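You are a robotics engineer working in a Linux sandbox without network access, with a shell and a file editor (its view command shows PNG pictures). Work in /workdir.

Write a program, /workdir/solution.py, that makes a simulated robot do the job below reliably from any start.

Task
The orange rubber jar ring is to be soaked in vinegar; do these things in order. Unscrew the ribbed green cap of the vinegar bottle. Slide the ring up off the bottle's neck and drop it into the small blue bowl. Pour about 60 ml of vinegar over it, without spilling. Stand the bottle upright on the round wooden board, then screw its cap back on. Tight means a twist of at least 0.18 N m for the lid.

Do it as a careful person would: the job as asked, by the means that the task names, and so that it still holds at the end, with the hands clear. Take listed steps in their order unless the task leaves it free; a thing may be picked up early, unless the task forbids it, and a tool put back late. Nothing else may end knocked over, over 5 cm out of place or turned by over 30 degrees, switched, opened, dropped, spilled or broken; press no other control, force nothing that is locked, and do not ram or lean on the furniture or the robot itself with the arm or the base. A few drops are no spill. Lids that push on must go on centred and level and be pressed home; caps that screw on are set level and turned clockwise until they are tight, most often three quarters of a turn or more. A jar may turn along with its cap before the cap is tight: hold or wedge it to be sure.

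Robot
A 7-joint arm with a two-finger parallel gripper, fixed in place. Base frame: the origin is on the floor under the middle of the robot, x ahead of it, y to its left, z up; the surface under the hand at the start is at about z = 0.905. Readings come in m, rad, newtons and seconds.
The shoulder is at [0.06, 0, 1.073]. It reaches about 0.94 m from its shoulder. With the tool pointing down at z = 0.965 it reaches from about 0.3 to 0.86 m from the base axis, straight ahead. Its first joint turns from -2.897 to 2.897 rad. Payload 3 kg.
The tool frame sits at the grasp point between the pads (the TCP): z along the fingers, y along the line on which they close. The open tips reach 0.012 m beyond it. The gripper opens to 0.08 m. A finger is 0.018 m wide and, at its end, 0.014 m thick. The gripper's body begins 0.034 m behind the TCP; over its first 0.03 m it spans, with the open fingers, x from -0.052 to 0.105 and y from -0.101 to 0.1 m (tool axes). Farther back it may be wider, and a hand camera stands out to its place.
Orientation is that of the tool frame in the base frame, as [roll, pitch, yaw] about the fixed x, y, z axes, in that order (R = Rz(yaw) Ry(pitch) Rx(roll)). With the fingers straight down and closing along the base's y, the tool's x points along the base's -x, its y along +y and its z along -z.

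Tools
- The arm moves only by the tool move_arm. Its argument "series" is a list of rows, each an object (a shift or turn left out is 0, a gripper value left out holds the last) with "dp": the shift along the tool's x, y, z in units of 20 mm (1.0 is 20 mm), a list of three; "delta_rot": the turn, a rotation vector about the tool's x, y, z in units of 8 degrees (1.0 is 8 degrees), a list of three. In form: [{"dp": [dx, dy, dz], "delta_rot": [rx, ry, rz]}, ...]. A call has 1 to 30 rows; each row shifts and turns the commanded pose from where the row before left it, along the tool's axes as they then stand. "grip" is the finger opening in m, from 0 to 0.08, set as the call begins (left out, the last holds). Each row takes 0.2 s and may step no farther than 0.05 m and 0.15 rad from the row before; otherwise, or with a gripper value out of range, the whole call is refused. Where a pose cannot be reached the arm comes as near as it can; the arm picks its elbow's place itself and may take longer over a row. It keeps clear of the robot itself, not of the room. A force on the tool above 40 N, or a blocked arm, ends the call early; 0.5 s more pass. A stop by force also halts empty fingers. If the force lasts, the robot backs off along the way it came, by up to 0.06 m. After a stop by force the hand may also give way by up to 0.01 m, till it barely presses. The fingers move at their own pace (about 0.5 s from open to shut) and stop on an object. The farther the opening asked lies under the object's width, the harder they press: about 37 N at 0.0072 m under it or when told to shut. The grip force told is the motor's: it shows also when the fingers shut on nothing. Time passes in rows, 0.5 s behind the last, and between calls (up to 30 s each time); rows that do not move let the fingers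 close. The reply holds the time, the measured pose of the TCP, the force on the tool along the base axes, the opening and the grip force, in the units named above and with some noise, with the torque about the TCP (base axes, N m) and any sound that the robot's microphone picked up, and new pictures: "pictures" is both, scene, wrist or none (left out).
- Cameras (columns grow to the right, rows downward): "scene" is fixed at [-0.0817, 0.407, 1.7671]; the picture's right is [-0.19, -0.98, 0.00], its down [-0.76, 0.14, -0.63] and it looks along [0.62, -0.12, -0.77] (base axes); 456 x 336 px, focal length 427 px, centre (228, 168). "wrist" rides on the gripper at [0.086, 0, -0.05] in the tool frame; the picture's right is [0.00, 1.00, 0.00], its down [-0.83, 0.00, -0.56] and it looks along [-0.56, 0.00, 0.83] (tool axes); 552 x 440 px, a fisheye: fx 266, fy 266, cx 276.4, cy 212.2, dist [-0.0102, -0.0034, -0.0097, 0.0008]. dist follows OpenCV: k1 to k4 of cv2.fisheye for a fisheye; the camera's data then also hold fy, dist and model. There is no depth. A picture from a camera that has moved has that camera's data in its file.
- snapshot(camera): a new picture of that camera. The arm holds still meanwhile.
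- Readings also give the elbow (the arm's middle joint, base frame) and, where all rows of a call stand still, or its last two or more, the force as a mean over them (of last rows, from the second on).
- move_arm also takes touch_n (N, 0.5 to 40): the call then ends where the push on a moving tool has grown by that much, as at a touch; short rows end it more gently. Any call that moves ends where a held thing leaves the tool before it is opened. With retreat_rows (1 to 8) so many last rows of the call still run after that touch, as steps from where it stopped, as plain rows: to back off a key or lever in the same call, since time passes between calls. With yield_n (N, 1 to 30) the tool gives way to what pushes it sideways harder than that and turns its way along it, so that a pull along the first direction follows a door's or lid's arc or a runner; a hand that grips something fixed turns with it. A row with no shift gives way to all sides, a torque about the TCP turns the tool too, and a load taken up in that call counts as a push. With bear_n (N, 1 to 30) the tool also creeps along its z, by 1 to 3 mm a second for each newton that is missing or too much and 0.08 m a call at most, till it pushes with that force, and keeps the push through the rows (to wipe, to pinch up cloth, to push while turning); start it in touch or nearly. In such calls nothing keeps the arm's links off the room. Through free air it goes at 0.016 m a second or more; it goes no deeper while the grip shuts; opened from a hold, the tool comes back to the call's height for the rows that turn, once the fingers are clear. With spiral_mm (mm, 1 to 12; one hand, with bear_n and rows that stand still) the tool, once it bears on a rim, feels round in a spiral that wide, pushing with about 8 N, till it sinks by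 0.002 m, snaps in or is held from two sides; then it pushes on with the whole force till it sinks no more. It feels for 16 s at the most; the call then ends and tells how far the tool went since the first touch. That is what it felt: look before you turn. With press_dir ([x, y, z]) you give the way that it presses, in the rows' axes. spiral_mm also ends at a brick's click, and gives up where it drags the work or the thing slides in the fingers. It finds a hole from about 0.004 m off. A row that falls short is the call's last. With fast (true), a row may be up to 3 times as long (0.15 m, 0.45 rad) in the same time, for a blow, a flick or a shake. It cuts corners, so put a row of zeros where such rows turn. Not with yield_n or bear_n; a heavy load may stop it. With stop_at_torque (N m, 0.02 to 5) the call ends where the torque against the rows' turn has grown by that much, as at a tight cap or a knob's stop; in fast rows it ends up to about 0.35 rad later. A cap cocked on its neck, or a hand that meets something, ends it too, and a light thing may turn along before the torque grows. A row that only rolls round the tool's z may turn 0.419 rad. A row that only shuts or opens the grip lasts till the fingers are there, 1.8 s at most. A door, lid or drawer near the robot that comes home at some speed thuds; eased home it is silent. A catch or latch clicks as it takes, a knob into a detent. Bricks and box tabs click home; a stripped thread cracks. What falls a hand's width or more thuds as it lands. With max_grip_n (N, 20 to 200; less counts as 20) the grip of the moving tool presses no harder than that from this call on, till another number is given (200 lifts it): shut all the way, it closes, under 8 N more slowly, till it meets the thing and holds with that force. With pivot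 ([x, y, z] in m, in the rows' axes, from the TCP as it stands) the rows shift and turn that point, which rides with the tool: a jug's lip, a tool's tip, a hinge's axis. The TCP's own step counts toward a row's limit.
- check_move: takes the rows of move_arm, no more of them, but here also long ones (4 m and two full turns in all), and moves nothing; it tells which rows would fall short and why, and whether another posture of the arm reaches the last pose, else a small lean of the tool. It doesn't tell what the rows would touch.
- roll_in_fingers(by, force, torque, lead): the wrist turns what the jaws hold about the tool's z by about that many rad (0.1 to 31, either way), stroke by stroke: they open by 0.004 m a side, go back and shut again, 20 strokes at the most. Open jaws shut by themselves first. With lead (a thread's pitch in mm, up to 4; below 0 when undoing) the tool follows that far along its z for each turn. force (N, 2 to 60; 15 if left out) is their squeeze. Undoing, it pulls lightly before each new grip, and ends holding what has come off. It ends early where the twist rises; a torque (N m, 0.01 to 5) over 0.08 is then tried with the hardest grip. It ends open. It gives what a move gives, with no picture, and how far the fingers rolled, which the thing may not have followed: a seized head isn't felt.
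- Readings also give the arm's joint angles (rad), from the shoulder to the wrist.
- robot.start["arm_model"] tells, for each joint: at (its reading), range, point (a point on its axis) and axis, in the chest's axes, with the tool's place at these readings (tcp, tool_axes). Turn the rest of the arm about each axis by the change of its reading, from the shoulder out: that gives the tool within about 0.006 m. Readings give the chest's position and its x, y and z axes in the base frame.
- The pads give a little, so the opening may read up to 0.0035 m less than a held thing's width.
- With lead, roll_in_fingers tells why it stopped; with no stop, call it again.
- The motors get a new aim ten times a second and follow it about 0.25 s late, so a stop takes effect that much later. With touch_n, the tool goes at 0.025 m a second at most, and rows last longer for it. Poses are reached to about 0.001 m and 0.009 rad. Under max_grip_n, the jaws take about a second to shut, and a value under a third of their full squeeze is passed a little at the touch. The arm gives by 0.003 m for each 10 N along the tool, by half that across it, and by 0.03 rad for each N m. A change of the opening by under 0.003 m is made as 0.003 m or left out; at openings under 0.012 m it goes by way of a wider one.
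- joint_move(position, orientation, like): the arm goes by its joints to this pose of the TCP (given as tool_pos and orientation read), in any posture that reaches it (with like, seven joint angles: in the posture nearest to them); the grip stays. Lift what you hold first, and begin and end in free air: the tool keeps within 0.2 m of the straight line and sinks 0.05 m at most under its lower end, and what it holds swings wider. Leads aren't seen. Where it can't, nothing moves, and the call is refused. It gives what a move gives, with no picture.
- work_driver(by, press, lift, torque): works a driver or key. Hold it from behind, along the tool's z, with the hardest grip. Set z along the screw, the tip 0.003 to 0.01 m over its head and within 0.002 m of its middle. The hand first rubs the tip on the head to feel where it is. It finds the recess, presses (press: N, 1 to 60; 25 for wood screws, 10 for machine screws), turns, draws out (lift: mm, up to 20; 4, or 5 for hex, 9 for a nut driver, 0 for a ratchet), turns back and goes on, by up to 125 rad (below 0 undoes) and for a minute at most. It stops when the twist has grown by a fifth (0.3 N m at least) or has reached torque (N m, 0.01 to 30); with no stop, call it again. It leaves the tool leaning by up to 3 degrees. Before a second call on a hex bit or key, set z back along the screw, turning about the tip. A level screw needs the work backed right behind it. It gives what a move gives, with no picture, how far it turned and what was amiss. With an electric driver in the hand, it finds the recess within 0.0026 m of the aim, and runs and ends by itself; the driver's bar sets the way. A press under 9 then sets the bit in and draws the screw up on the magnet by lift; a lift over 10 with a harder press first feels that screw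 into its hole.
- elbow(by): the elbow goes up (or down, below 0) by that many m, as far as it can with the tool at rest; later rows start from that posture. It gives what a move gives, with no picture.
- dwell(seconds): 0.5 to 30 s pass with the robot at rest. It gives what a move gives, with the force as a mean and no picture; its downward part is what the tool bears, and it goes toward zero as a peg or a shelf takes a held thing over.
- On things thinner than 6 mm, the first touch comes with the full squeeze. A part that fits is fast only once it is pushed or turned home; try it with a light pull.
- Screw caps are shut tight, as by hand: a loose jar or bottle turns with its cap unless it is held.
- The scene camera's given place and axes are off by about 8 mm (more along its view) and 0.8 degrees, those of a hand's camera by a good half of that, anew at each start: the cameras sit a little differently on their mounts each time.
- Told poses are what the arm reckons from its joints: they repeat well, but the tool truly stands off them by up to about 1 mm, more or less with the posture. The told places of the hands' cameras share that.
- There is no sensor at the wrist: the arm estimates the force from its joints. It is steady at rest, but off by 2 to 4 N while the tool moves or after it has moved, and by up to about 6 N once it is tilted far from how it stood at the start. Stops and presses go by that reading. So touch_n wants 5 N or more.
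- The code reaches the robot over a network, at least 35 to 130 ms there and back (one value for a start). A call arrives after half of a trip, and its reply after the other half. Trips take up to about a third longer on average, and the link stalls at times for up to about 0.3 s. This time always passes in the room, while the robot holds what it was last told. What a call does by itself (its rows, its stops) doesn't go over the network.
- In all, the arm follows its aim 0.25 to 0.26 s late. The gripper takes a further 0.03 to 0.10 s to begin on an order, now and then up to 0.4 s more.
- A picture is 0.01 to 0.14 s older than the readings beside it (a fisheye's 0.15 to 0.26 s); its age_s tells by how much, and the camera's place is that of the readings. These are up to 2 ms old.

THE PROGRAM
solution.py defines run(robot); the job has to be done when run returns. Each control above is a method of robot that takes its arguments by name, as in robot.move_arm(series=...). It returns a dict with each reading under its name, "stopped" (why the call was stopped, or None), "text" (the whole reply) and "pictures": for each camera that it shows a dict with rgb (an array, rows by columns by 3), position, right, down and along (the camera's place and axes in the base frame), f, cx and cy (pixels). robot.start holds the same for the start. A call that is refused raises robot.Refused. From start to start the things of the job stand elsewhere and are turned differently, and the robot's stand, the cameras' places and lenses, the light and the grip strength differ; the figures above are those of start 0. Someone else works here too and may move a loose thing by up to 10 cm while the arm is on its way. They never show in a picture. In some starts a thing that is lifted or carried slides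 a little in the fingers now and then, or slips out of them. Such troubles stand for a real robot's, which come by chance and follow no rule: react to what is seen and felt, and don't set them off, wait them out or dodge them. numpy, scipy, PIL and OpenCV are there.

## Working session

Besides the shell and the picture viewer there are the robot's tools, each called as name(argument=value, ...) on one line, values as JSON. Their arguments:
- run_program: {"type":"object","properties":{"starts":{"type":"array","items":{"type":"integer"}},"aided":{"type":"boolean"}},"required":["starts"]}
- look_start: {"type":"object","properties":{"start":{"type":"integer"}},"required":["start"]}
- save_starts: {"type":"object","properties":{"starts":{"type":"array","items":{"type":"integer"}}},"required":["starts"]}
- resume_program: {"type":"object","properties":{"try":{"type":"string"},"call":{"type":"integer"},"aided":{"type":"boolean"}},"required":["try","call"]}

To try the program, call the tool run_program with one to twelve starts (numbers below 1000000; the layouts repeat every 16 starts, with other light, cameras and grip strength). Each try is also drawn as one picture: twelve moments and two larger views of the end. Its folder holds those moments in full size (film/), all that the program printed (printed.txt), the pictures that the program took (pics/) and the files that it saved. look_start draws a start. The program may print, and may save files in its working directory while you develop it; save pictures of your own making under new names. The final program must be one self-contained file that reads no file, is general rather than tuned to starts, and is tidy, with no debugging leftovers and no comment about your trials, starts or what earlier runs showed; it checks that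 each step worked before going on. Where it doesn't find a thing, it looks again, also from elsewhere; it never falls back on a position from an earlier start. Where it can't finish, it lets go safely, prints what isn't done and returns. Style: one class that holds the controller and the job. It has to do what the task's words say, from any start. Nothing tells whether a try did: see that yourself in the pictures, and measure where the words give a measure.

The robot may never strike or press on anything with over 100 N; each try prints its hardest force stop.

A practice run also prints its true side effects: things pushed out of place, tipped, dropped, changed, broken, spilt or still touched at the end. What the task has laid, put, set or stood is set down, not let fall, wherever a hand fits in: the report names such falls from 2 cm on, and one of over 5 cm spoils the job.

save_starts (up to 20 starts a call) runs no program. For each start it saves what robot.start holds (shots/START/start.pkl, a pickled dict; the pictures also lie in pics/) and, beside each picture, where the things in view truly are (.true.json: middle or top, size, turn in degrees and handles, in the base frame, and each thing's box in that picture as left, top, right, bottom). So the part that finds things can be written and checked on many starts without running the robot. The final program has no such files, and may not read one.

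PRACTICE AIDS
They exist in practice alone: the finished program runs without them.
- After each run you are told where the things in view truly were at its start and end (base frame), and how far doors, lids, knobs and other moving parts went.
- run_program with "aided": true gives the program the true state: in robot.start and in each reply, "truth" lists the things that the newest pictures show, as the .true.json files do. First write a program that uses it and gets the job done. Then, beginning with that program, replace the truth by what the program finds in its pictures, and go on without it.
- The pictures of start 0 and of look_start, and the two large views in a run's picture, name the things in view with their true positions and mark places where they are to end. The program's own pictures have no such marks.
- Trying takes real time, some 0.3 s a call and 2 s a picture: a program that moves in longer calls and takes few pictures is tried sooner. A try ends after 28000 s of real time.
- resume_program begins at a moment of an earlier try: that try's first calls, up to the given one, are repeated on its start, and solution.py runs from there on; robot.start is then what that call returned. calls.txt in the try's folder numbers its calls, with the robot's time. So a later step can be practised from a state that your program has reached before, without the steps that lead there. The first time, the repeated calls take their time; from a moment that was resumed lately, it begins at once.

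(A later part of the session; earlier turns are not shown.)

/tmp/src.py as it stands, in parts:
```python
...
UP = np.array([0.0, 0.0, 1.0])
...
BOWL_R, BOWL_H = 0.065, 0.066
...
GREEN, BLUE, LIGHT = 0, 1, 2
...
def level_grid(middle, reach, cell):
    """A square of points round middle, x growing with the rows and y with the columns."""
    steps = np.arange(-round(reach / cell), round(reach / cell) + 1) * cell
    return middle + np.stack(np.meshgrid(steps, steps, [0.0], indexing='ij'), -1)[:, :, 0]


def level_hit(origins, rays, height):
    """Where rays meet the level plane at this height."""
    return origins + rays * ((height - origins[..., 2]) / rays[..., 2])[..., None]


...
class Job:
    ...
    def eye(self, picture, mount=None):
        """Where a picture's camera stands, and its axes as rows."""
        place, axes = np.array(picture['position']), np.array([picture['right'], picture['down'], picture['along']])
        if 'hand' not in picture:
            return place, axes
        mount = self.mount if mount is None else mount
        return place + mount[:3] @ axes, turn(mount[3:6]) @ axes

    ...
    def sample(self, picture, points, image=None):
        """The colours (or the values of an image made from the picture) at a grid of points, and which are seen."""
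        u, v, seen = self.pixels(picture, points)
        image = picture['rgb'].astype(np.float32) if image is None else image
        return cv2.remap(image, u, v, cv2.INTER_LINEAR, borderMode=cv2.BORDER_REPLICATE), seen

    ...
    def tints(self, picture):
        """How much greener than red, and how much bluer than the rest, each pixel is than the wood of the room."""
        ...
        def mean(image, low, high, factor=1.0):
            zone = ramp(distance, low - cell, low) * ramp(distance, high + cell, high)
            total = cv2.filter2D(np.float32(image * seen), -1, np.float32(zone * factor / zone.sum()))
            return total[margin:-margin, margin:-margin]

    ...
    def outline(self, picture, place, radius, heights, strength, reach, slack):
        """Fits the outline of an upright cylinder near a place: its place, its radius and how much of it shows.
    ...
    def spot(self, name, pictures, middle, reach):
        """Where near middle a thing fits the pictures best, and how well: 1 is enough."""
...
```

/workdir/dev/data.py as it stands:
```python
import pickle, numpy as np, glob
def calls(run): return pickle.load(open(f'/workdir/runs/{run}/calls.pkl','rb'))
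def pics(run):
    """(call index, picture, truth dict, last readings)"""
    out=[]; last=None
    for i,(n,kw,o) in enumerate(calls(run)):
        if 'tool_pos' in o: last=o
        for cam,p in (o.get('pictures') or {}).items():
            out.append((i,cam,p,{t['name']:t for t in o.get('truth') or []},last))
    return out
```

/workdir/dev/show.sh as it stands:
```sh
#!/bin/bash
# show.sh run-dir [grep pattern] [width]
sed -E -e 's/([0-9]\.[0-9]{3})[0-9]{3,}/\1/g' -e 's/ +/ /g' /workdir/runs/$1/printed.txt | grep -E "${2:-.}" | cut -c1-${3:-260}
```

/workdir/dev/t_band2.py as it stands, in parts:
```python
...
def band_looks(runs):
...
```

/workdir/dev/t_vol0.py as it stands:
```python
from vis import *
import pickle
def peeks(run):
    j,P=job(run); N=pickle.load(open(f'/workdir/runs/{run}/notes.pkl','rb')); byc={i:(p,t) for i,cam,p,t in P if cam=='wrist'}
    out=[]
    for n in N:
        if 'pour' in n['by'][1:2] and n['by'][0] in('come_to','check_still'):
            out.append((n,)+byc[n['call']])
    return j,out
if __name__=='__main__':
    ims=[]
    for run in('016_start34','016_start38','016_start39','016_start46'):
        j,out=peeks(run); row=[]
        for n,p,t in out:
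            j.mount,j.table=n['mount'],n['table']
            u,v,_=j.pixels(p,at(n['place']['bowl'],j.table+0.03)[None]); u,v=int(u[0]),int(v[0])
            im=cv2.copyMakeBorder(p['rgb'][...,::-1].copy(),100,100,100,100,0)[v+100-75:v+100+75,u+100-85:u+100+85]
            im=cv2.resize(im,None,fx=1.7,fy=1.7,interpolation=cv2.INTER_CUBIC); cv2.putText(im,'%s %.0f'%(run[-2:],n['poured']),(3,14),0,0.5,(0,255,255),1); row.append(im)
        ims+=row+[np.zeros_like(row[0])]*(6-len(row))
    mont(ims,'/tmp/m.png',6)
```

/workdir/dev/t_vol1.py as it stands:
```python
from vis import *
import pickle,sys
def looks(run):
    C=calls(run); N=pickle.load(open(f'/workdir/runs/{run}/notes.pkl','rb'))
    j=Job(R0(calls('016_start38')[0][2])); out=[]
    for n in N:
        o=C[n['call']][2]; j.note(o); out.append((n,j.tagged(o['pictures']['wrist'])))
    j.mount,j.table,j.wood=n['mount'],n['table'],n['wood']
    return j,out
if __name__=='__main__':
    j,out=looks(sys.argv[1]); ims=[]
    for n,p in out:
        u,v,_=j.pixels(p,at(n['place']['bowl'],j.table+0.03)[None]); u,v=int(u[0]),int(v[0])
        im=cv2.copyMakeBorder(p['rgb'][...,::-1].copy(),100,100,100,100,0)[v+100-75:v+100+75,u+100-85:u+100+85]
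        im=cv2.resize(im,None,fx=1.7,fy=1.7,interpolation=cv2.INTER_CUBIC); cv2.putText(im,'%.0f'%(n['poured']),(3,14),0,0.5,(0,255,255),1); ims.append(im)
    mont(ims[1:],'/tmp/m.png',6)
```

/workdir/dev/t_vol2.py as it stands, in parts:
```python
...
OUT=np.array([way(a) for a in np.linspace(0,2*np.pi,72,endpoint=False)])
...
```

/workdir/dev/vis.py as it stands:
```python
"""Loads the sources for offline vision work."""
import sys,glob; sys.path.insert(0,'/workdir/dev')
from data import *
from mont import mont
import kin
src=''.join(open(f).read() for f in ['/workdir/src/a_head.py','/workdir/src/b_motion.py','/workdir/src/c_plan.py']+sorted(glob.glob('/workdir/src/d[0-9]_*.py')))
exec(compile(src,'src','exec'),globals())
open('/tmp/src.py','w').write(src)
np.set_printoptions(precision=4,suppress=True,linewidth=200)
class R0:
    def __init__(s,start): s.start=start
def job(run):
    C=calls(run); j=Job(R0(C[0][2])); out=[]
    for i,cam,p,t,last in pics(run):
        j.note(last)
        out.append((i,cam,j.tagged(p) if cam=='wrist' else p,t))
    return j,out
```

```bash
cd /workdir; dev/show.sh 016_start46 . 230 | head -150
```

```text
[0] 0.0s >> survey [ 0.07 -0.44 0.07 1.96 0.03 1.62 0.13] | p [0.4639 0.0668 1.2887] F [0.0, 0.0, 0.0] w 0.0801 0.0 con[0.514, 0.368, 1.021] y21 t0 lid[0.514, 0.368, 1.132] y21 t0 rub[0.514, 0.368, 1.077] y21 t0
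 [0] spot bottle n1 reach 0.600 score 2.01 err [-7.5 3.7] [0.5065 0.3717 0.905 ]
 [0] spot bowl n1 reach 0.600 score 1.83 err [-7.4 3.6] [0.4956 0.6466 0.905 ]
 [0] spot board n1 reach 0.600 score 2.54 err [-6.6 4.5] [0.6724 0.2905 0.905 ]
 [18] spot bottle n9 reach 0.550 score 1.99 err [1.1 0.1] [0.5151 0.3681 0.9059]
 [18] spot bowl n9 reach 0.550 score 1.63 err [ 1.3 -5.6] [0.5043 0.6374 0.9059]
 [18] spot board n9 reach 0.550 score 2.35 err [-0.6 -0.6] [0.6784 0.2854 0.9059]
[18] 27.8s >> unscrew [ 0.49 -0.03 0.03 1.63 0.49 1.72 -1.91] | p [0.4516 0.3428 1.265 ] F [0.4, 1.1, 0.1] w 0.0801 0.0 con[0.514, 0.368, 1.021] y21 t0 lid[0.514, 0.368, 1.132] y21 t0 rub[0.514, 0.368, 1.077] y21 t0
 lean [ 0. 0. 200.]
 [21] spot bottle n1 reach 0.015 score 1.89 err [ 1. -0.] [0.515 0.368 0.9059]
 sight bottle [ 1.2 -0.6]
 [23] spot bottle n1 reach 0.015 score 1.97 err [1.5 0.2] [0.5155 0.3682 0.9059]
 sight bottle [1.1 0.2]
 aimed bottle [ 1.8 -0.5]
[27] 51.8s twist 33.333 0.21 [-0.0003 0.0009 0.0006] | p [0.5155 0.3684 1.139 ] F [0.2, 0.8, 30.7] w 0.0303 44.2 con[0.514, 0.368, 1.021] y21 t0 lid[0.514, 0.368, 1.133] y54 t0 rub[0.514, 0.368, 1.078] y21 t0
[28] 53.6s twist 66.667 0.141 [-0.0002 0.0014 0.001 ] | p [0.5156 0.3689 1.1394] F [-1.0, 2.7, 29.4] w 0.0303 44.1 con[0.514, 0.368, 1.022] y21 t0 lid[0.514, 0.368, 1.133] y87 t0 rub[0.514, 0.368, 1.078] y21 t0
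[29] 55.3s twist 100.0 0.19 [-0.0007 0.0012 0.0014] | p [0.5151 0.3687 1.1398] F [-0.7, 3.5, 31.0] w 0.0303 43.9 con[0.514, 0.368, 1.022] y21 t0 lid[0.514, 0.367, 1.134] y121 t0 rub[0.514, 0.368, 1.078] y21 t0
[30] 57.2s twist 133.333 0.176 [-0.0007 -0. 0.0019] | p [0.5151 0.3675 1.1403] F [-4.0, 2.8, 30.4] w 0.0303 44.0 con[0.515, 0.367, 1.022] y22 t1 lid[0.515, 0.366, 1.134] y154 t1 rub[0.515, 0.367, 1.078] y22 t1
[31] 58.9s twist 166.667 0.223 [-0.0004 0.0001 0.0023] | p [0.5154 0.3676 1.1407] F [-5.3, 1.3, 31.5] w 0.0303 44.0 con[0.515, 0.367, 1.022] y22 t1 lid[0.516, 0.367, 1.135] y-173 t1 rub[0.516, 0.367, 1.078] y22 t1
[32] 60.7s twist 200.0 0.002 [-0.0005 -0.0001 0.0027] | p [0.5153 0.3674 1.1411] F [-4.4, 1.3, 31.4] w 0.0303 44.7 con[0.515, 0.368, 1.022] y22 t1 lid[0.517, 0.367, 1.135] y-140 t1 rub[0.516, 0.368, 1.078] y22 t1
[40] 72.2s twist 233.333 0.219 [-0.0001 0.0012 0.0029] | p [0.5162 0.3672 1.1413] F [-1.3, 2.5, 31.7] w 0.0306 43.7 con[0.515, 0.367, 1.021] y22 t0 lid[0.515, 0.367, 1.135] y-108 t0 rub[0.515, 0.367, 1.078] y22 t0
[41] 73.9s twist 266.667 0.203 [-0.0003 0.0017 0.0033] | p [0.516 0.3677 1.1417] F [-1.9, 2.7, 31.0] w 0.0306 44.0 con[0.515, 0.367, 1.022] y22 t0 lid[0.515, 0.367, 1.135] y-75 t0 rub[0.515, 0.367, 1.078] y22 t0
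[42] 75.9s twist 300.0 0.054 [-0.0005 0.0017 0.0033] | p [0.5158 0.3677 1.1417] F [-0.9, 5.3, 30.0] w 0.0306 43.4 con[0.515, 0.367, 1.022] y22 t0 lid[0.515, 0.366, 1.136] y-41 t0 rub[0.515, 0.367, 1.078] y22 t0
[43] 77.6s twist 333.333 0.235 [-0.0001 -0.0006 0.0037] | p [0.5162 0.3654 1.1421] F [-4.5, 3.4, 30.6] w 0.0306 43.7 con[0.515, 0.365, 1.022] y22 t1 lid[0.516, 0.364, 1.136] y-8 t1 rub[0.516, 0.365, 1.078] y22 t1
[44] 79.5s twist 366.667 0.131 [-0.0007 -0.0004 0.0037] | p [0.5156 0.3656 1.1421] F [-4.1, 3.2, 29.8] w 0.0306 43.7 con[0.515, 0.366, 1.022] y23 t1 lid[0.516, 0.365, 1.136] y25 t1 rub[0.516, 0.365, 1.078] y23 t1
[45] 81.2s twist 400.0 0.131 [-0.0002 -0.0002 0.0037] | p [0.5161 0.3658 1.1421] F [-3.6, 3.3, 29.6] w 0.0306 43.8 con[0.516, 0.366, 1.022] y23 t1 lid[0.517, 0.366, 1.136] y59 t1 rub[0.516, 0.366, 1.078] y23 t1
[49] 86.4s lift test 0.815 0.091 | p [0.5151 0.3498 1.1724] F [1.0, 0.3, 1.0] w 0.0306 43.0 con[0.514, 0.367, 1.021] y23 t0 lid[0.516, 0.35, 1.166] y61 t1 rub[0.514, 0.367, 1.078] y23 t0
[50] 87.5s >> park_cap [ 0.39 -0.09 0.26 1.84 0.02 1.4 -2.32] | p [0.4831 0.3254 1.2022] F [1.9, -0.1, 1.2] w 0.0306 43.2 con[0.514, 0.367, 1.021] y23 t0 lid[0.484, 0.325, 1.196] y61 t1 rub[0.514, 0.367, 1.078] y23 t0
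 [55] move_arm stopped in row 1: the force on the tool changed by as much as was asked; the commanded pose now lies on the row's line, as far along as the tool got
[55] 94.5s parked [ 0. 0.0009 -0.0001] | p [0.324 0.4199 0.9203] F [0.7, 0.8, 2.3] w 0.0306 43.0 con[0.514, 0.367, 1.021] y23 t0 lid[0.325, 0.42, 0.914] y65 t0 rub[0.514, 0.367, 1.078] y23 t0
 [58] spot cap n1 reach 0.015 score 1.60 err [-2.4 -0.3] [0.3226 0.4207 0.9059]
[58] 97.3s >> slide_ring_off [ 0.91 -0.04 0.1 2.37 0. 0.81 -2.01] | p [0.3242 0.418 0.9799] F [-0.8, 0.4, 0.2] w 0.0801 0.0 con[0.514, 0.367, 1.021] y23 t0 lid[0.325, 0.421, 0.914] y64 t0 rub[0.514, 0.367, 1.078] y23 t0
 [61] spot bottle n1 reach 0.015 score 2.18 err [0.6 0.5] [0.5146 0.3675 0.9059]
 [63] spot bottle n1 reach 0.015 score 2.31 err [0.7 0.5] [0.5147 0.3675 0.9059]
[67] 108.8s ring up | p [0.5141 0.3672 1.1269] F [-1.6, -4.3, -1.1] w 0.0579 43.9 con[0.514, 0.367, 1.021] y23 t0 lid[0.325, 0.421, 0.914] y64 t0 rub[0.514, 0.367, 1.127] y23 t0
 [68] move_arm stopped in row 6: the held thing left the tool; the commanded pose is now the measured one
[69] 111.2s ring up | p [0.5142 0.3674 1.1511] F [-1.1, -4.8, 0.2] w 0.0384 1.9 con[0.514, 0.367, 1.021] y23 t0 lid[0.325, 0.421, 0.914] y64 t0 rub[0.515, 0.367, 1.146] y23 t1
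[70] 112.7s ring up | p [0.5146 0.3677 1.209 ] F [-0.6, -3.4, 0.2] w 0.0384 2.7 con[0.514, 0.367, 1.021] y23 t0 lid[0.325, 0.421, 0.914] y64 t0 rub[0.515, 0.367, 1.204] y23 t1
[71] 113.7s >> drop_ring [ 1.06 0.07 -0.02 2.05 -1.56 1.58 -1.03] | p [0.5145 0.3676 1.2088] F [-0.8, -3.7, 0.2] w 0.0384 2.0 con[0.514, 0.367, 1.021] y23 t0 lid[0.325, 0.421, 0.914] y64 t0 rub[0.515, 0.367, 1.204] y23 t1
 [74] spot bowl n1 reach 0.015 score 1.78 err [1.3 0.1] [0.5043 0.6431 0.9059]
 [78] spot bowl n1 reach 0.015 score 1.88 err [1.6 0.1] [0.5046 0.6431 0.9059]
[78] 122.8s ring dropped | p [0.475 0.6353 1.1263] F [-1.2, -1.8, 0.5] w 0.0801 0.1 con[0.514, 0.367, 1.021] y23 t0 lid[0.325, 0.421, 0.914] y64 t0 rub[0.495, 0.642, 0.918] y68 t10
[78] 122.8s >> pour [ 0.57 0.47 0.63 1.55 -1.13 0.92 -1.72] | p [0.475 0.6353 1.1263] F [-1.2, -1.8, 0.5] w 0.0801 0.1 con[0.514, 0.367, 1.021] y23 t0 lid[0.325, 0.421, 0.914] y64 t0 rub[0.495, 0.642, 0.918] y68 t10
[78] 122.8s >> take_bottle [ 0.57 0.47 0.63 1.55 -1.13 0.92 -1.72] | p [0.475 0.6353 1.1263] F [-1.2, -1.8, 0.5] w 0.0801 0.1 con[0.514, 0.367, 1.021] y23 t0 lid[0.325, 0.421, 0.914] y64 t0 rub[0.495, 0.642, 0.918] y68 t10
[78] 122.8s sides {1: np.float64(2.453), -1: np.float64(2.283)} | p [0.475 0.6353 1.1263] F [-1.2, -1.8, 0.5] w 0.0801 0.1 con[0.514, 0.367, 1.021] y23 t0 lid[0.325, 0.421, 0.914] y64 t0 rub[0.495, 0.642, 0.918] y68 t10
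 [81] spot bottle n1 reach 0.015 score 1.60 err [ 2.8 -0.8] [0.5168 0.3662 0.9059]
 [83] spot bottle n1 reach 0.015 score 1.47 err [ 5.5 -2.1] [0.5195 0.3649 0.9059]
 [93] spot bowl n1 reach 0.015 score 1.84 err [0.3 0.3] [0.5033 0.6433 0.9059]
[98] 148.8s pour 66.0 -768.687 2.755 0.0 | p [0.4897 0.5124 1.0305] F [-3.5, -4.8, -7.7] w 0.0636 44.5 con[0.487, 0.513, 1.03] y18 t66 lid[0.325, 0.421, 0.914] y64 t0 rub[0.495, 0.642, 0.918] y68 t10
[101] 151.6s pour 67.0 -736.364 1.837 4.821 | p [0.4898 0.5125 1.0301] F [-2.9, -4.8, -7.2] w 0.0636 44.1 con[0.487, 0.513, 1.03] y17 t67 lid[0.325, 0.421, 0.914] y64 t0 rub[0.495, 0.642, 0.918] y68 t10
[104] 154.4s pour 68.0 -779.798 2.02 10.51 | p [0.4898 0.5123 1.0305] F [-2.8, -5.3, -7.7] w 0.0636 44.0 con[0.487, 0.513, 1.03] y16 t68 lid[0.325, 0.421, 0.914] y64 t0 rub[0.495, 0.642, 0.918] y68 t10
 [108] spot bowl n1 reach 0.015 score 1.84 err [ 0.5 -0.1] [0.5035 0.6429 0.9059]
[108] 159.4s poured 17.667 | p [0.383 0.5204 1.1055] F [-1.7, -4.0, -7.1] w 0.0636 44.1 con[0.381, 0.521, 1.105] y36 t30 lid[0.325, 0.421, 0.914] y64 t0 rub[0.495, 0.642, 0.918] y68 t10
[113] 165.4s pour 68.0 -781.818 -11.019 0.0 | p [0.4905 0.5119 1.031 ] F [-2.9, -4.8, -7.9] w 0.0636 44.0 con[0.488, 0.512, 1.031] y16 t68 lid[0.325, 0.421, 0.914] y64 t0 rub[0.495, 0.642, 0.918] y68 t10
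[114] 166.4s pour 68.0 -780.808 1.01 0.0 | p [0.4905 0.5119 1.031 ] F [-2.8, -4.8, -7.7] w 0.0636 44.4 con[0.488, 0.512, 1.031] y16 t68 lid[0.325, 0.421, 0.914] y64 t0 rub[0.495, 0.642, 0.918] y68 t10
[117] 169.2s pour 69.0 -808.081 0.0 0.0 | p [0.4906 0.512 1.0308] F [-2.9, -4.2, -8.0] w 0.0636 44.3 con[0.488, 0.512, 1.03] y15 t69 lid[0.325, 0.421, 0.914] y64 t0 rub[0.495, 0.642, 0.918] y68 t10
[120] 172.1s pour 70.0 -808.081 0.918 0.0 | p [0.4908 0.5121 1.0304] F [-2.1, -5.9, -8.0] w 0.0636 43.9 con[0.488, 0.512, 1.03] y14 t70 lid[0.325, 0.421, 0.914] y64 t0 rub[0.495, 0.642, 0.918] y68 t10
[123] 174.9s pour 71.0 -700.0 0.0 0.0 | p [0.4906 0.5122 1.0308] F [-2.6, -4.3, -6.9] w 0.0636 44.2 con[0.488, 0.513, 1.031] y13 t71 lid[0.325, 0.421, 0.914] y64 t0 rub[0.495, 0.642, 0.918] y68 t10
[126] 177.7s pour 72.0 -670.707 6.061 0.0 | p [0.4902 0.5116 1.0307] F [-2.4, -5.0, -6.7] w 0.0636 44.0 con[0.488, 0.512, 1.031] y13 t72 lid[0.325, 0.421, 0.914] y64 t0 rub[0.495, 0.642, 0.918] y68 t10
 [130] spot bowl n1 reach 0.015 score 1.84 err [ 0.2 -0.1] [0.5032 0.6429 0.9059]
[130] 182.7s poured 35.667 | p [0.3837 0.5206 1.1055] F [-1.9, -5.3, -7.7] w 0.0636 43.7 con[0.381, 0.521, 1.106] y36 t30 lid[0.325, 0.421, 0.914] y64 t0 rub[0.495, 0.642, 0.918] y68 t10
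[135] 188.9s pour 72.0 -731.313 -1.837 0.0 | p [0.4904 0.512 1.0307] F [-2.2, -3.8, -7.2] w 0.0636 43.9 con[0.488, 0.512, 1.031] y13 t72 lid[0.325, 0.421, 0.914] y64 t0 rub[0.495, 0.642, 0.918] y68 t10
[138] 191.7s pour 73.0 -693.939 -1.01 0.0 | p [0.4905 0.5121 1.0303] F [-0.9, -3.8, -6.8] w 0.0636 44.2 con[0.488, 0.512, 1.03] y12 t73 lid[0.325, 0.421, 0.914] y64 t0 rub[0.495, 0.642, 0.918] y68 t10
[141] 194.5s pour 74.0 -731.313 -2.02 0.0 | p [0.4907 0.512 1.0311] F [-1.7, -5.1, -7.2] w 0.0636 44.4 con[0.488, 0.512, 1.031] y11 t74 lid[0.325, 0.421, 0.914] y64 t0 rub[0.495, 0.642, 0.918] y68 t10
[144] 197.4s pour 75.0 -743.434 0.918 0.0 | p [0.4909 0.5121 1.0309] F [-2.6, -5.9, -7.3] w 0.0636 44.1 con[0.488, 0.512, 1.031] y10 t75 lid[0.325, 0.421, 0.914] y64 t0 rub[0.495, 0.642, 0.918] y68 t10
[147] 200.2s pour 76.0 -632.323 1.837 0.0 | p [0.4899 0.5125 1.0306] F [-1.9, -4.8, -6.3] w 0.0636 43.8 con[0.488, 0.513, 1.03] y9 t76 lid[0.325, 0.421, 0.914] y64 t0 rub[0.495, 0.642, 0.918] y68 t10
[150] 203.0s pour 77.0 -783.838 -3.03 0.0 | p [0.49 0.5126 1.0303] F [-1.6, -4.8, -7.8] w 0.0636 44.4 con[0.488, 0.513, 1.03] y8 t77 lid[0.325, 0.421, 0.914] y64 t0 rub[0.495, 0.642, 0.918] y68 t10
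[153] 205.8s pour 78.0 -733.333 2.02 0.0 | p [0.4902 0.5127 1.0306] F [-1.7, -4.8, -7.2] w 0.0636 44.0 con[0.488, 0.513, 1.031] y7 t78 lid[0.325, 0.421, 0.914] y64 t0 rub[0.495, 0.642, 0.918] y68 t10
[156] 208.7s pour 79.0 -769.697 0.0 0.0 | p [0.4903 0.5123 1.0304] F [-3.0, -3.4, -7.7] w 0.0636 43.8 con[0.488, 0.512, 1.03] y6 t79 lid[0.325, 0.421, 0.914] y64 t0 rub[0.495, 0.642, 0.918] y68 t10
[159] 211.5s pour 80.0 -730.303 -1.01 0.0 | p [0.4903 0.5124 1.0307] F [-2.8, -5.3, -7.3] w 0.0636 44.2 con[0.488, 0.513, 1.031] y5 t80 lid[0.325, 0.421, 0.914] y64 t0 rub[0.495, 0.642, 0.918] y68 t10
[162] 214.3s pour 81.0 -844.444 -3.03 0.0 | p [0.4905 0.5122 1.0305] F [-2.7, -4.9, -8.3] w 0.0636 44.0 con[0.488, 0.513, 1.03] y4 t81 lid[0.325, 0.421, 0.914] y64 t0 rub[0.495, 0.642, 0.918] y68 t10
[165] 217.2s pour 82.0 -753.535 0.918 0.0 | p [0.4904 0.5116 1.0307] F [-1.3, -4.5, -7.5] w 0.0636 43.5 con[0.488, 0.512, 1.031] y3 t82 lid[0.325, 0.421, 0.914] y64 t0 rub[0.495, 0.642, 0.918] y68 t10
[168] 220.0s pour 83.0 -719.192 4.591 0.0 | p [0.4905 0.5119 1.0309] F [-2.3, -4.2, -7.0] w 0.0636 43.7 con[0.488, 0.512, 1.031] y2 t83 lid[0.325, 0.421, 0.914] y64 t0 rub[0.496, 0.642, 0.918] y68 t10
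 [172] spot bowl n1 reach 0.015 score 1.84 err [ 0.5 -0. ] [0.5035 0.643 0.9059]
[172] 225.2s poured 49.464 | p [0.3839 0.5204 1.1055] F [-1.6, -4.0, -8.0] w 0.0636 43.2 con[0.381, 0.521, 1.105] y36 t30 lid[0.325, 0.421, 0.914] y64 t0 rub[0.496, 0.642, 0.918] y68 t9
[177] 231.5s pour 83.0 -685.859 -18.182 0.0 | p [0.4906 0.5122 1.0304] F [-3.4, -5.2, -6.7] w 0.0636 44.6 con[0.488, 0.512, 1.03] y2 t83 lid[0.325, 0.421, 0.914] y64 t0 rub[0.496, 0.642, 0.918] y68 t9
[178] 232.6s pour 83.0 -683.838 1.837 0.0 | p [0.4906 0.5122 1.0304] F [-3.3, -5.1, -6.8] w 0.0636 43.8 con[0.488, 0.512, 1.03] y2 t83 lid[0.325, 0.421, 0.914] y64 t0 rub[0.496, 0.642, 0.918] y68 t9
[181] 235.4s pour 84.0 -676.768 3.03 0.0 | p [0.4907 0.5124 1.0309] F [-3.2, -3.6, -6.6] w 0.0636 43.9 con[0.488, 0.513, 1.031] y1 t84 lid[0.325, 0.421, 0.914] y64 t0 rub[0.496, 0.642, 0.918] y68 t9
[184] 238.2s pour 85.0 -687.879 6.061 6.576 | p [0.4907 0.5125 1.0306] F [-3.8, -5.8, -6.7] w 0.0636 43.5 con[0.488, 0.513, 1.03] y0 t85 lid[0.325, 0.421, 0.914] y64 t0 rub[0.496, 0.642, 0.918] y68 t9
 [188] spot bowl n1 reach 0.015 score 1.84 err [0.4 0.2] [0.5034 0.6432 0.9059]
[188] 243.8s poured 75.949 | p [0.3847 0.5204 1.1065] F [-2.8, -5.2, -6.4] w 0.0636 44.0 con[0.382, 0.521, 1.106] y36 t30 lid[0.325, 0.421, 0.914] y64 t0 rub[0.496, 0.642, 0.918] y68 t9
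[189] 245.2s >> stand_bottle [ 1.02 0.22 0.34 2.1 -1.72 1.51 -0.84] | p [0.3839 0.5205 1.1058] F [-3.3, -5.2, -6.5] w 0.0636 43.8 con[0.381, 0.521, 1.106] y40 t0 lid[0.325, 0.421, 0.914] y64 t0 rub[0.496, 0.642, 0.918] y68 t9
 [192] spot board n1 reach 0.015 score 2.51 err [-0.2 0.2] [0.6788 0.2862 0.9059]
 [195] move_arm stopped in row 1: the force on the tool changed by as much as was asked; the commanded pose now lies on the row's line, as far along as the tool got
[195] 254.5s stood [0. 0.0002 0.0008] | p [0.6764 0.2882 1.0357] F [-2.1, -4.0, -3.7] w 0.0636 43.7 con[0.674, 0.289, 1.036] y10 t0 lid[0.325, 0.421, 0.914] y64 t0 rub[0.496, 0.642, 0.918] y68 t9
 [200] spot bottle n1 reach 0.015 score 1.48 err [ 2.5 -0.8] [0.6765 0.2882 0.9199]
 [200] spot board n1 reach 0.015 score 1.07 err [1.1 0.4] [0.6801 0.2864 0.9059]
[200] 260.8s >> recap [ 0.74 0.18 0.14 1.88 -1.63 1.51 -1.09] | p [0.6075 0.3371 1.224 ] F [-1.7, -3.9, 0.6] w 0.0801 0.1 con[0.674, 0.289, 1.035] y10 t0 lid[0.325, 0.421, 0.914] y64 t0 rub[0.496, 0.642, 0.918] y68 t9
[200] 260.8s >> fetch_cap [ 0.74 0.18 0.14 1.88 -1.63 1.51 -1.09] | p [0.6075 0.3371 1.224 ] F [-1.7, -3.9, 0.6] w 0.0801 0.1 con[0.674, 0.289, 1.035] y10 t0 lid[0.325, 0.421, 0.914] y64 t0 rub[0.496, 0.642, 0.918] y68 t9
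 lean [ 0. 0. 200.]
 [203] spot cap n1 reach 0.015 score 1.60 err [-2.3 2.4] [0.3227 0.4234 0.9059]
 sight cap [ 0.9 -0.9]
 [205] spot cap n1 reach 0.015 score 1.60 err [1. 1.4] [0.326 0.4224 0.9059]
 sight cap [ 0.1 -1. ]
 aimed cap [ 0.4 -0.5]
 [213] spot bottle n1 reach 0.015 score 1.54 err [ 2.3 -0.5] [0.6763 0.2885 0.9199]
 sight bottle [ 2.1 -0.8]
 [215] spot bottle n1 reach 0.015 score 1.70 err [-1.2 -0. ] [0.6728 0.289 0.9199]
 sight bottle [-0.7 -0.2]
 aimed bottle [ 1.2 -0.5]
 [219] move_arm stopped in row 1: the force on the tool changed by as much as was asked; the commanded pose now lies on the row's line, as far along as the tool got
[219] 291.1s touched [-0.0002 0.0006 0.0034] | p [0.675 0.2891 1.1558] F [0.2, 0.6, 2.6] w 0.0303 43.6 con[0.674, 0.289, 1.035] y10 t0 lid[0.674, 0.289, 1.149] y169 t0 rub[0.496, 0.642, 0.918] y68 t9
[220] 293.2s seated [-0.0006 0.0005 0.0034] | p [0.6746 0.289 1.1558] F [0.5, 0.6, 10.2] w 0.0303 43.8 con[0.674, 0.289, 1.035] y10 t0 lid[0.674, 0.289, 1.149] y169 t0 rub[0.496, 0.642, 0.918] y68 t9
[221] 295.8s twist 33.333 -0.01 [ 0.0001 -0.0001 0.003 ] | p [0.6753 0.2884 1.1554] F [-0.2, 0.6, 12.5] w 0.0303 44.1 con[0.675, 0.289, 1.035] y10 t0 lid[0.675, 0.289, 1.149] y136 t0 rub[0.496, 0.642, 0.918] y68 t9
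[222] 297.6s twist 66.667 -0.059 [-0.0005 -0.0001 0.0026] | p [0.6747 0.2884 1.155 ] F [-0.3, 0.0, 11.8] w 0.0303 44.0 con[0.675, 0.289, 1.035] y9 t0 lid[0.675, 0.289, 1.149] y102 t0 rub[0.496, 0.642, 0.918] y68 t9
[223] 299.3s twist 100.0 0.071 [ 0.0003 -0.0002 0.0023] | p [0.6755 0.2883 1.1547] F [-1.1, 1.7, 11.9] w 0.0303 44.3 con[0.675, 0.289, 1.035] y9 t0 lid[0.675, 0.289, 1.148] y69 t0 rub[0.496, 0.642, 0.918] y68 t9
[224] 301.0s twist 133.333 0.04 [-0.0001 -0. 0.0018] | p [0.6751 0.2885 1.1542] F [-1.8, 1.6, 29.5] w 0.0303 44.3 con[0.675, 0.289, 1.035] y9 t0 lid[0.675, 0.289, 1.148] y36 t0 rub[0.496, 0.642, 0.918] y68 t9
[225] 302.8s twist 166.667 -0.147 [ 0.0003 -0.0002 0.0014] | p [0.6755 0.2883 1.1538] F [-2.7, 1.1, 30.6] w 0.0303 43.6 con[0.675, 0.289, 1.035] y9 t0 lid[0.676, 0.288, 1.147] y3 t0 rub[0.496, 0.642, 0.918] y68 t9
[226] 304.5s twist 200.0 -0.015 [ 0.0002 -0.0001 0.001 ] | p [0.6754 0.2884 1.1534] F [-0.3, 1.4, 31.2] w 0.0303 44.3 con[0.676, 0.289, 1.035] y9 t0 lid[0.676, 0.288, 1.147] y-31 t0 rub[0.496, 0.642, 0.918] y68 t9
[234] 316.1s twist 233.333 -0.078 [-0.0006 -0.0003 0.001 ] | p [0.6753 0.2879 1.1534] F [-0.5, -0.3, 31.1] w 0.0303 44.1 con[0.675, 0.289, 1.035] y9 t0 lid[0.675, 0.289, 1.147] y-63 t0 rub[0.496, 0.642, 0.918] y68 t9
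[235] 317.8s twist 266.667 0.302 [-0.0005 0.0003 0.0008] | p [0.6754 0.2885 1.1532] F [-1.1, -1.0, 30.1] w 0.0303 44.2 con[0.675, 0.289, 1.035] y8 t0 lid[0.675, 0.289, 1.146] y-96 t0 rub[0.496, 0.642, 0.918] y68 t9
[236] 319.6s twist 300.0 0.223 [ 0.0004 -0.0002 0.0005] | p [0.6763 0.288 1.1529] F [-0.3, -0.2, 30.4] w 0.0306 44.3 con[0.677, 0.289, 1.035] y-18 t0 lid[0.676, 0.289, 1.146] y-130 t0 rub[0.496, 0.642, 0.918] y68 t9
[237] 321.3s twist 333.333 0.291 [ 0. -0.0002 0.0005] | p [0.6759 0.288 1.1529] F [0.4, 0.5, 30.4] w 0.0303 44.0 con[0.676, 0.289, 1.035] y-52 t0 lid[0.676, 0.289, 1.146] y-163 t0 rub[0.496, 0.642, 0.918] y68 t9
[238] 323.1s twist 366.667 0.254 [ 0.0003 -0.0003 0.0004] | p [0.6762 0.2879 1.1528] F [-0.3, 0.1, 29.2] w 0.0303 44.5 con[0.677, 0.288, 1.035] y-85 t0 lid[0.677, 0.288, 1.146] y163 t0 rub[0.496, 0.642, 0.918] y68 t9
[239] 324.8s twist 400.0 0.237 [ 0.0006 -0.0012 0.0001] | p [0.6765 0.287 1.1525] F [0.0, 0.9, 33.5] w 0.0303 44.0 con[0.677, 0.287, 1.035] y-118 t0 lid[0.677, 0.287, 1.146] y130 t0 rub[0.496, 0.642, 0.918] y68 t9
 [244] spot bottle n1 reach 0.015 score 1.60 err [ 1.9 -0.6] [0.6789 0.2874 0.9199]
cpu 13
.
.
.
.
.
.
.
.
.
.
.
.
.
.
.
.
.
.
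.
.
.
.
.
.
.
.
.
.
.
.
.
.
.
```

```bash
cd /workdir; cat > dev/t_band3.py <<'E'
from t_band2 import *
import vis
L=band_looks(['016_start34','016_start38','016_start39','016_start46'])
for seat,lo,hi,rad in((0.212,0.210,0.214,0.0152),(0.216,0.214,0.218,0.0152),(0.2155,0.214,0.217,0.0152),(0.2165,0.214,0.219,0.0152),(0.216,0.2145,0.2175,0.0158)):
    vis.BAND_SEAT=seat; rows=[]
    for run,j,n,p,foot in L:
        j.mount,j.table,j.wood,j.worn=n['mount'],n['table'],n['wood'],[]
        al=(foot-j.eye(p)[0])*[1,1,0]; e=j.eye(p)[0]-foot-UP*0.216; al/=np.linalg.norm(al); si=np.cross(UP,al)
        pl,sc=j.spot('bottle',[p],foot+[0.002,-0.002,0],0.015); q=pl
        for reach in(0.008,0.003): q,rr,s2=j.outline(p,q,rad,(lo,hi),green_edge,reach,0.001)
        rows.append([np.degrees(np.arctan2(e[2],np.hypot(*e[:2]))),(j.table-0.905)*1000,sc,(pl-foot)@al*1000,(pl-foot)@si*1000,(q-foot)@al*1000,(q-foot)@si*1000,rr*1000,s2])
    rows=np.array(rows); print(seat,lo,hi,rad,'mean',rows.mean(0).round(2),'sd',rows.std(0).round(2))
    if seat==0.216 and rad==0.0152: print(rows.round(1))
E
cd dev; python3 t_band3.py; cd ..; dev/show.sh 023_start35 . 200 | grep -v '^\.$' | head -40
```

```text
0.212 0.21 0.214 0.0152 mean [51.66  0.06  1.46  3.02  0.12  3.01  0.03 15.37  0.56] sd [13.6   0.84  0.15  1.91  0.53  1.98  0.49  0.54  0.07]
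0.216 0.214 0.218 0.0152 mean [51.66  0.06  1.4  -0.19  0.13 -0.25  0.05 14.99  0.56] sd [13.6   0.84  0.15  1.14  0.52  1.29  0.46  0.5   0.06]
[[55.1 -0.8  1.4  0.6 -0.7 -0.1 -0.5 14.7  0.5]
 [40.4 -0.8  1.6  2.3 -0.8  1.8 -1.  15.   0.6]
 [54.  -0.8  1.   0.1 -0.6 -0.7 -0.4 14.2  0.4]
 [40.5 -0.8  1.4  1.   0.8  0.7  0.6 15.1  0.6]
 [40.1 -0.8  1.4  0.3  0.4  1.   0.2 15.5  0.5]
 [53.5 -0.7  1.2 -1.1  0.1  0.1  0.  15.6  0.4]
 [38.8 -0.7  1.4  0.7 -0.1  0.9 -0.2 15.4  0.6]
 [52.8 -0.7  1.1 -0.7 -0.4  0.7 -0.6 15.7  0.5]
 [87.1 -0.7  1.6  0.7  0.2  0.6  0.3 15.8  0.7]
 [87.8 -0.7  1.5 -0.1 -0.6  0.  -0.4 15.7  0.7]
 [51.9  0.9  1.4 -1.7  0.3 -2.3 -0.2 14.5  0.6]
 [36.9  0.9  1.5 -1.3 -0.  -1.7  0.2 15.2  0.6]
 [51.4  0.9  1.3 -2.9  0.9 -3.4  0.4 14.4  0.6]
 [43.7  0.9  1.4 -1.1  1.  -1.5  0.6 14.6  0.6]
 [43.4  0.9  1.4  0.5  0.3  0.7  0.4 15.   0.5]
 [52.7  0.9  1.5 -0.1  0.3 -0.4 -0.  14.4  0.6]
 [38.4  0.9  1.5  1.1  0.1  1.2 -0.2 15.3  0.5]
 [52.3  0.9  1.4 -0.3  0.7 -0.6  0.8 14.8  0.5]
 [57.1  0.9  1.3 -0.1  0.6 -0.3  0.4 14.5  0.5]
 [55.3  0.9  1.5 -1.4  0.2 -2.   0.4 14.4  0.6]]
0.2155 0.214 0.217 0.0152 mean [51.66  0.06  1.41  0.18  0.13 -0.05  0.08 15.17  0.58] sd [13.6   0.84  0.15  1.16  0.53  1.19  0.48  0.4   0.07]
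0.2165 0.214 0.219 0.0152 mean [51.66  0.06  1.37 -0.61  0.12 -0.23  0.04 15.02  0.53] sd [13.6   0.84  0.17  1.09  0.52  1.37  0.49  0.49  0.07]
0.216 0.2145 0.2175 0.0158 mean [51.66  0.06  1.4  -0.19  0.13 -0.37  0.09 15.22  0.58] sd [13.6   0.84  0.15  1.14  0.52  1.15  0.51  0.3   0.08]
start [0.5473 0.6217 1.1412] F [-1.2, 0.6, -1.6] T [0.04, -0.27, 0.11] [([0.547, 0.622, 1.022], 172.0, 0), ([0.547, 0.621, 1.133], 172.0, 0)] 
press 20 [0.5463 0.6215 1.1413] F [-0.5, 1.3, 18.6] T [0.02, -0.29, 0.18] [([0.547, 0.622, 1.022], 172.0, 0), ([0.546, 0.621, 1.133], 172.0, 0)] 
centred [0.5467 0.6216 1.1413] F [-0.9, 2.5, 20.5] T [-0.06, -0.21, 0.1] [([0.547, 0.622, 1.022], 172.0, 0), ([0.547, 0.621, 1.133], 172.0, 0)] 
turned [0.5453 0.6218 1.1413] F [-5.2, 0.4, 17.9] T [-0.16, -0.27, -0.1] [([0.545, 0.621, 1.021], -176.0, 0), ([0.545, 0.621, 1.132], -176.0, 0)] 
back [0.5472 0.6212 1.1409] F [-2.9, -1.9, 20.9] T [-0.26, -0.26, 0.31] [([0.547, 0.621, 1.021], 173.0, 0), ([0.547, 0.621, 1.132], 173.0, 0)] 
press 25 [0.5471 0.6208 1.1409] F [-1.8, 1.2, 24.0] T [-0.26, -0.53, 0.14] [([0.547, 0.62, 1.021], 173.0, 0), ([0.547, 0.62, 1.132], 173.0, 0)] 
centred [0.5473 0.6212 1.1409] F [-4.0, -1.5, 25.3] T [-0.22, -0.47, 0.15] [([0.547, 0.621, 1.021], 173.0, 0), ([0.547, 0.621, 1.132], 173.0, 0)] 
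turned [0.5455 0.6226 1.1412] F [-1.9, 1.6, 26.3] T [0.02, -0.33, -0.17] [([0.546, 0.622, 1.021], -177.0, 0), ([0.546, 0.622, 1.132], -176.0, 0)] 
back [0.5475 0.6222 1.141 ] F [-1.9, -2.6, 23.2] T [0.09, -0.38, 0.47] [([0.548, 0.622, 1.021], 173.0, 0), ([0.548, 0.622, 1.132], 173.0, 0)] 
press 30 [0.5474 0.6221 1.141 ] F [-1.4, -1.4, 29.8] T [0.23, -0.35, 0.22] [([0.548, 0.622, 1.021], 173.0, 0), ([0.547, 0.622, 1.132], 173.0, 0)] 
centred [0.5467 0.6216 1.141 ] F [0.4, 0.8, 30.9] T [0.26, -0.35, 0.2] [([0.547, 0.622, 1.022], 173.0, 0), ([0.547, 0.621, 1.132], 173.0, 0)] 
more [0.547 0.6217 1.1409] F [-0.2, 1.6, 32.1] T [0.24, -0.33, 0.17] [([0.547, 0.622, 1.021], 173.0, 0), ([0.547, 0.621, 1.132], 173.0, 0)] 
turned [0.5442 0.6231 1.1406] F [-0.5, 2.6, 32.5] T [-0.02, -0.24, -0.12] [([0.545, 0.623, 1.022], -178.0, 0), ([0.544, 0.623, 1.132], -176.0, 0)] 
turned [0.5438 0.6231 1.1408] F [-4.6, 2.0, 33.2] T [0.04, -0.39, -0.31] [([0.544, 0.623, 1.021], -175.0, 0), ([0.544, 0.623, 1.133], -164.0, 0)] 
turned [0.5434 0.6228 1.1409] F [-1.9, 4.0, 32.8] T [-0.25, -0.26, -0.21] [([0.544, 0.623, 1.022], -175.0, 0), ([0.543, 0.622, 1.133], -152.0, 0)] 
```

```bash
cd /workdir; cat > dev/t_vol6.py <<'E'
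from t_vol2 import *
LEVELS=np.array([[15,35,58,74,98,141],[.0345,.0404,.0441,.0464,.049,.0518],[.0166,.0212,.0255,.0281,.0315,.0371]])
def volume(j,p,c,sh=0.0):
    eye=j.eye(p)[0]; amounts=np.arange(15,141); best=(0,0)
    radii,heights=(np.interp(amounts,LEVELS[0],col)[:,None,None] for col in LEVELS[1:])
    S=[]
    for s in (level_grid(np.zeros(3),sh,0.0005).reshape(-1,3) if sh else [np.zeros(3)]):
        (a,seen),(b,_)=(j.sample(p,c+s+UP*heights+OUT*(radii+d),j.tints(p)) for d in(-0.0012,0.0012))
        pts=c+UP*heights+OUT*radii
        seen&=np.linalg.norm(level_hit(np.broadcast_to(eye,pts.shape),pts-eye,c[2]+BOWL_H)-c-UP*BOWL_H,axis=2)<0.06
        S.append((np.tanh((b-a)[...,LIGHT]/0.25)*seen).sum(1)/(seen.sum(1)+10))
    S=np.max(S,0); w=np.maximum(S-0.85*S.max(),1e-9)*(abs(amounts-amounts[S.argmax()])<12)
    return round(w@amounts/w.sum(),1),round(S.max(),2)
def floor(j,p,c):
    g=level_grid(c+UP*0.013,0.04,0.001); t,seen=j.sample(p,g,j.tints(p)); eye=j.eye(p)[0]
    seen&=np.linalg.norm(level_hit(np.broadcast_to(eye,g.shape),g-eye,c[2]+BOWL_H)-c-UP*BOWL_H,axis=2)<0.06
    d=np.linalg.norm(g-c-UP*0.013,axis=2); red=t[...,0]<-0.35
    m=seen&(d<0.025)&~cv2.dilate(np.uint8(t[...,0]<-0.1),np.ones((5,5))).astype(bool)
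    return m.sum(),np.median(t[m],0).round(2),(red&seen).sum()
if __name__=='__main__':
  for run in('024_start38','025_start38'):
    j,out=looks(run)
    for k,(n,p) in enumerate(out):
        if abs(p['hand'][0][2]-1.106)>0.01 or p['hand'][1][2,0]>0.95: continue
        c=j.spot('bowl',[p],n['place']['bowl'],0.015)[0]; print(run,n['poured'],volume(j,p,c),volume(j,p,c,0.0015),*floor(j,p,c))
  for run in('016_start34','016_start38','016_start39','016_start46'):
    j,out=t_vol0.peeks(run)
    for n,p,t in out:
        j.mount,j.table,j.wood=n['mount'],n['table'],n['wood']; c=j.spot('bowl',[p],n['place']['bowl'],0.015)[0]
        print(run,round(n['poured']),volume(j,p,c),volume(j,p,c,0.0015),*floor(j,p,c))
E
cd dev; python3 t_vol6.py
python3 - <<'E'
import numpy as np
# retained volume vs tilt for the bottle's rough inner profile
h=np.arange(0.003,0.233,0.0005); R=np.interp(h,[0,0.13,0.152,0.175,0.2,0.233],[0.031,0.031,0.025,0.018,0.012,0.0115])
for th in range(66,96,2):
    def V(t):
        t=np.radians(t); lip=0.233*np.cos(t)-0.0115*np.sin(t); y=np.clip((lip-h*np.cos(t))/np.sin(t)/R,-1,1)
        return (R**2*(np.arcsin(y)+y*np.sqrt(1-y*y)+np.pi/2)).sum()*0.0005*1e6
    print(th,round(V(th)),round(V(th-.5)-V(th+.5),1),end=' | ')
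E
```

```text
024_start38 0.0 (np.float64(19.6), np.float64(0.34)) (np.float64(17.1), np.float64(0.47)) 921 [ 0.09  0.13 -0.48] 1063
024_start38 74 (np.float64(20.1), np.float64(0.36)) (np.float64(17.1), np.float64(0.47)) 903 [ 0.09  0.13 -0.47] 1095
024_start38 77 (np.float64(19.0), np.float64(0.35)) (np.float64(17.2), np.float64(0.45)) 906 [ 0.09  0.13 -0.49] 1073
024_start38 79 (np.float64(19.0), np.float64(0.34)) (np.float64(16.9), np.float64(0.46)) 935 [ 0.08  0.06 -0.57] 1046
024_start38 81 (np.float64(15.7), np.float64(0.65)) (np.float64(16.0), np.float64(0.67)) 1377 [ 0.08 -0.14 -0.62] 242
024_start38 83 (np.float64(80.4), np.float64(0.73)) (np.float64(81.5), np.float64(0.73)) 1280 [ 0.07 -0.4  -0.67] 710
024_start38 85 (np.float64(123.4), np.float64(0.73)) (np.float64(125.6), np.float64(0.73)) 1282 [ 0.06 -0.55 -0.72] 795
024_start38 87 (np.float64(15.6), np.float64(0.54)) (np.float64(15.8), np.float64(0.58)) 1286 [ 0.04 -0.67 -0.79] 860
024_start38 89 (np.float64(15.6), np.float64(0.56)) (np.float64(16.0), np.float64(0.56)) 1252 [ 0.03 -0.76 -0.77] 916
024_start38 91 (np.float64(16.6), np.float64(0.53)) (np.float64(16.0), np.float64(0.57)) 1216 [ 0.01 -0.81 -0.77] 961
025_start38 79 (np.float64(20.5), np.float64(0.32)) (np.float64(16.9), np.float64(0.47)) 914 [ 0.09  0.13 -0.41] 1100
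025_start38 80 (np.float64(33.8), np.float64(0.36)) (np.float64(24.2), np.float64(0.44)) 1043 [ 0.07 -0.09 -0.73] 1197
025_start38 81 (np.float64(35.4), np.float64(0.76)) (np.float64(36.0), np.float64(0.76)) 1270 [ 0.1  -0.19 -0.68] 688
025_start38 82 (np.float64(59.5), np.float64(0.73)) (np.float64(60.4), np.float64(0.73)) 1270 [ 0.08 -0.31 -0.71] 701
025_start38 83 (np.float64(75.6), np.float64(0.73)) (np.float64(76.6), np.float64(0.73)) 1280 [ 0.08 -0.38 -0.67] 744
025_start38 84 (np.float64(101.4), np.float64(0.73)) (np.float64(104.2), np.float64(0.74)) 1303 [ 0.07 -0.47 -0.75] 772
025_start38 86 (np.float64(137.7), np.float64(0.74)) (np.float64(135.5), np.float64(0.75)) 1269 [ 0.05 -0.62 -0.75] 835
025_start38 88 (np.float64(15.9), np.float64(0.6)) (np.float64(16.2), np.float64(0.61)) 1229 [ 0.04 -0.72 -0.75] 882
016_start34 0 (np.float64(16.0), np.float64(0.54)) (np.float64(18.2), np.float64(0.56)) 979 [ 0.04  0.05 -0.22] 1678
016_start34 24 (np.float64(16.5), np.float64(0.65)) (np.float64(16.6), np.float64(0.66)) 1286 [ 0.03 -0.26 -0.48] 404
016_start34 52 (np.float64(66.3), np.float64(0.75)) (np.float64(65.2), np.float64(0.76)) 1200 [ 0.03 -0.4  -0.35] 991
016_start34 67 (np.float64(87.3), np.float64(0.75)) (np.float64(85.9), np.float64(0.76)) 1199 [ 0.03 -0.47 -0.46] 1016
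016_start38 0 (np.float64(19.8), np.float64(0.35)) (np.float64(16.7), np.float64(0.46)) 902 [ 0.08  0.13 -0.51] 1075
016_start38 17 (np.float64(19.5), np.float64(0.35)) (np.float64(17.8), np.float64(0.45)) 898 [ 0.09  0.13 -0.51] 1065
016_start38 43 (np.float64(19.1), np.float64(0.34)) (np.float64(17.0), np.float64(0.46)) 902 [ 0.08  0.13 -0.5 ] 1083
016_start38 58 (np.float64(19.6), np.float64(0.34)) (np.float64(17.0), np.float64(0.47)) 899 [ 0.09  0.13 -0.54] 1084
016_start39 0 (np.float64(17.9), np.float64(0.19)) (np.float64(17.8), np.float64(0.22)) 1947 [ 0.1   0.09 -0.09] 0
016_start39 17 (np.float64(18.4), np.float64(0.18)) (np.float64(16.1), np.float64(0.23)) 1947 [ 0.1   0.09 -0.05] 0
016_start39 29 (np.float64(18.7), np.float64(0.18)) (np.float64(16.7), np.float64(0.22)) 1947 [ 0.1   0.09 -0.06] 0
016_start39 55 (np.float64(18.4), np.float64(0.2)) (np.float64(16.2), np.float64(0.25)) 1947 [ 0.1   0.09 -0.08] 0
016_start46 0 (np.float64(19.3), np.float64(0.45)) (np.float64(17.4), np.float64(0.54)) 896 [ 0.07  0.07 -0.22] 1107
016_start46 18 (np.float64(18.6), np.float64(0.43)) (np.float64(17.3), np.float64(0.53)) 893 [ 0.07  0.07 -0.22] 1099
016_start46 36 (np.float64(18.5), np.float64(0.44)) (np.float64(17.5), np.float64(0.52)) 890 [ 0.07  0.07 -0.22] 1099
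016_start46 49 (np.float64(15.5), np.float64(0.53)) (np.float64(15.5), np.float64(0.75)) 925 [ 0.1  -0.03 -0.47] 1103
016_start46 76 (np.float64(41.7), np.float64(0.8)) (np.float64(41.4), np.float64(0.8)) 1025 [ 0.07 -0.29 -0.56] 984
66 491 1.4 | 68 487 2.7 | 70 481 4.0 | 72 471 5.5 | 74 458 7.5 | 76 441 10.4 | 78 416 14.9 | 80 379 21.4 | 82 333 24.8 | 84 281 26.3 | 86 228 26.7 | 88 175 26.1 | 90 124 24.6 | 92 78 21.8 | 94 38 17.0 | 
```

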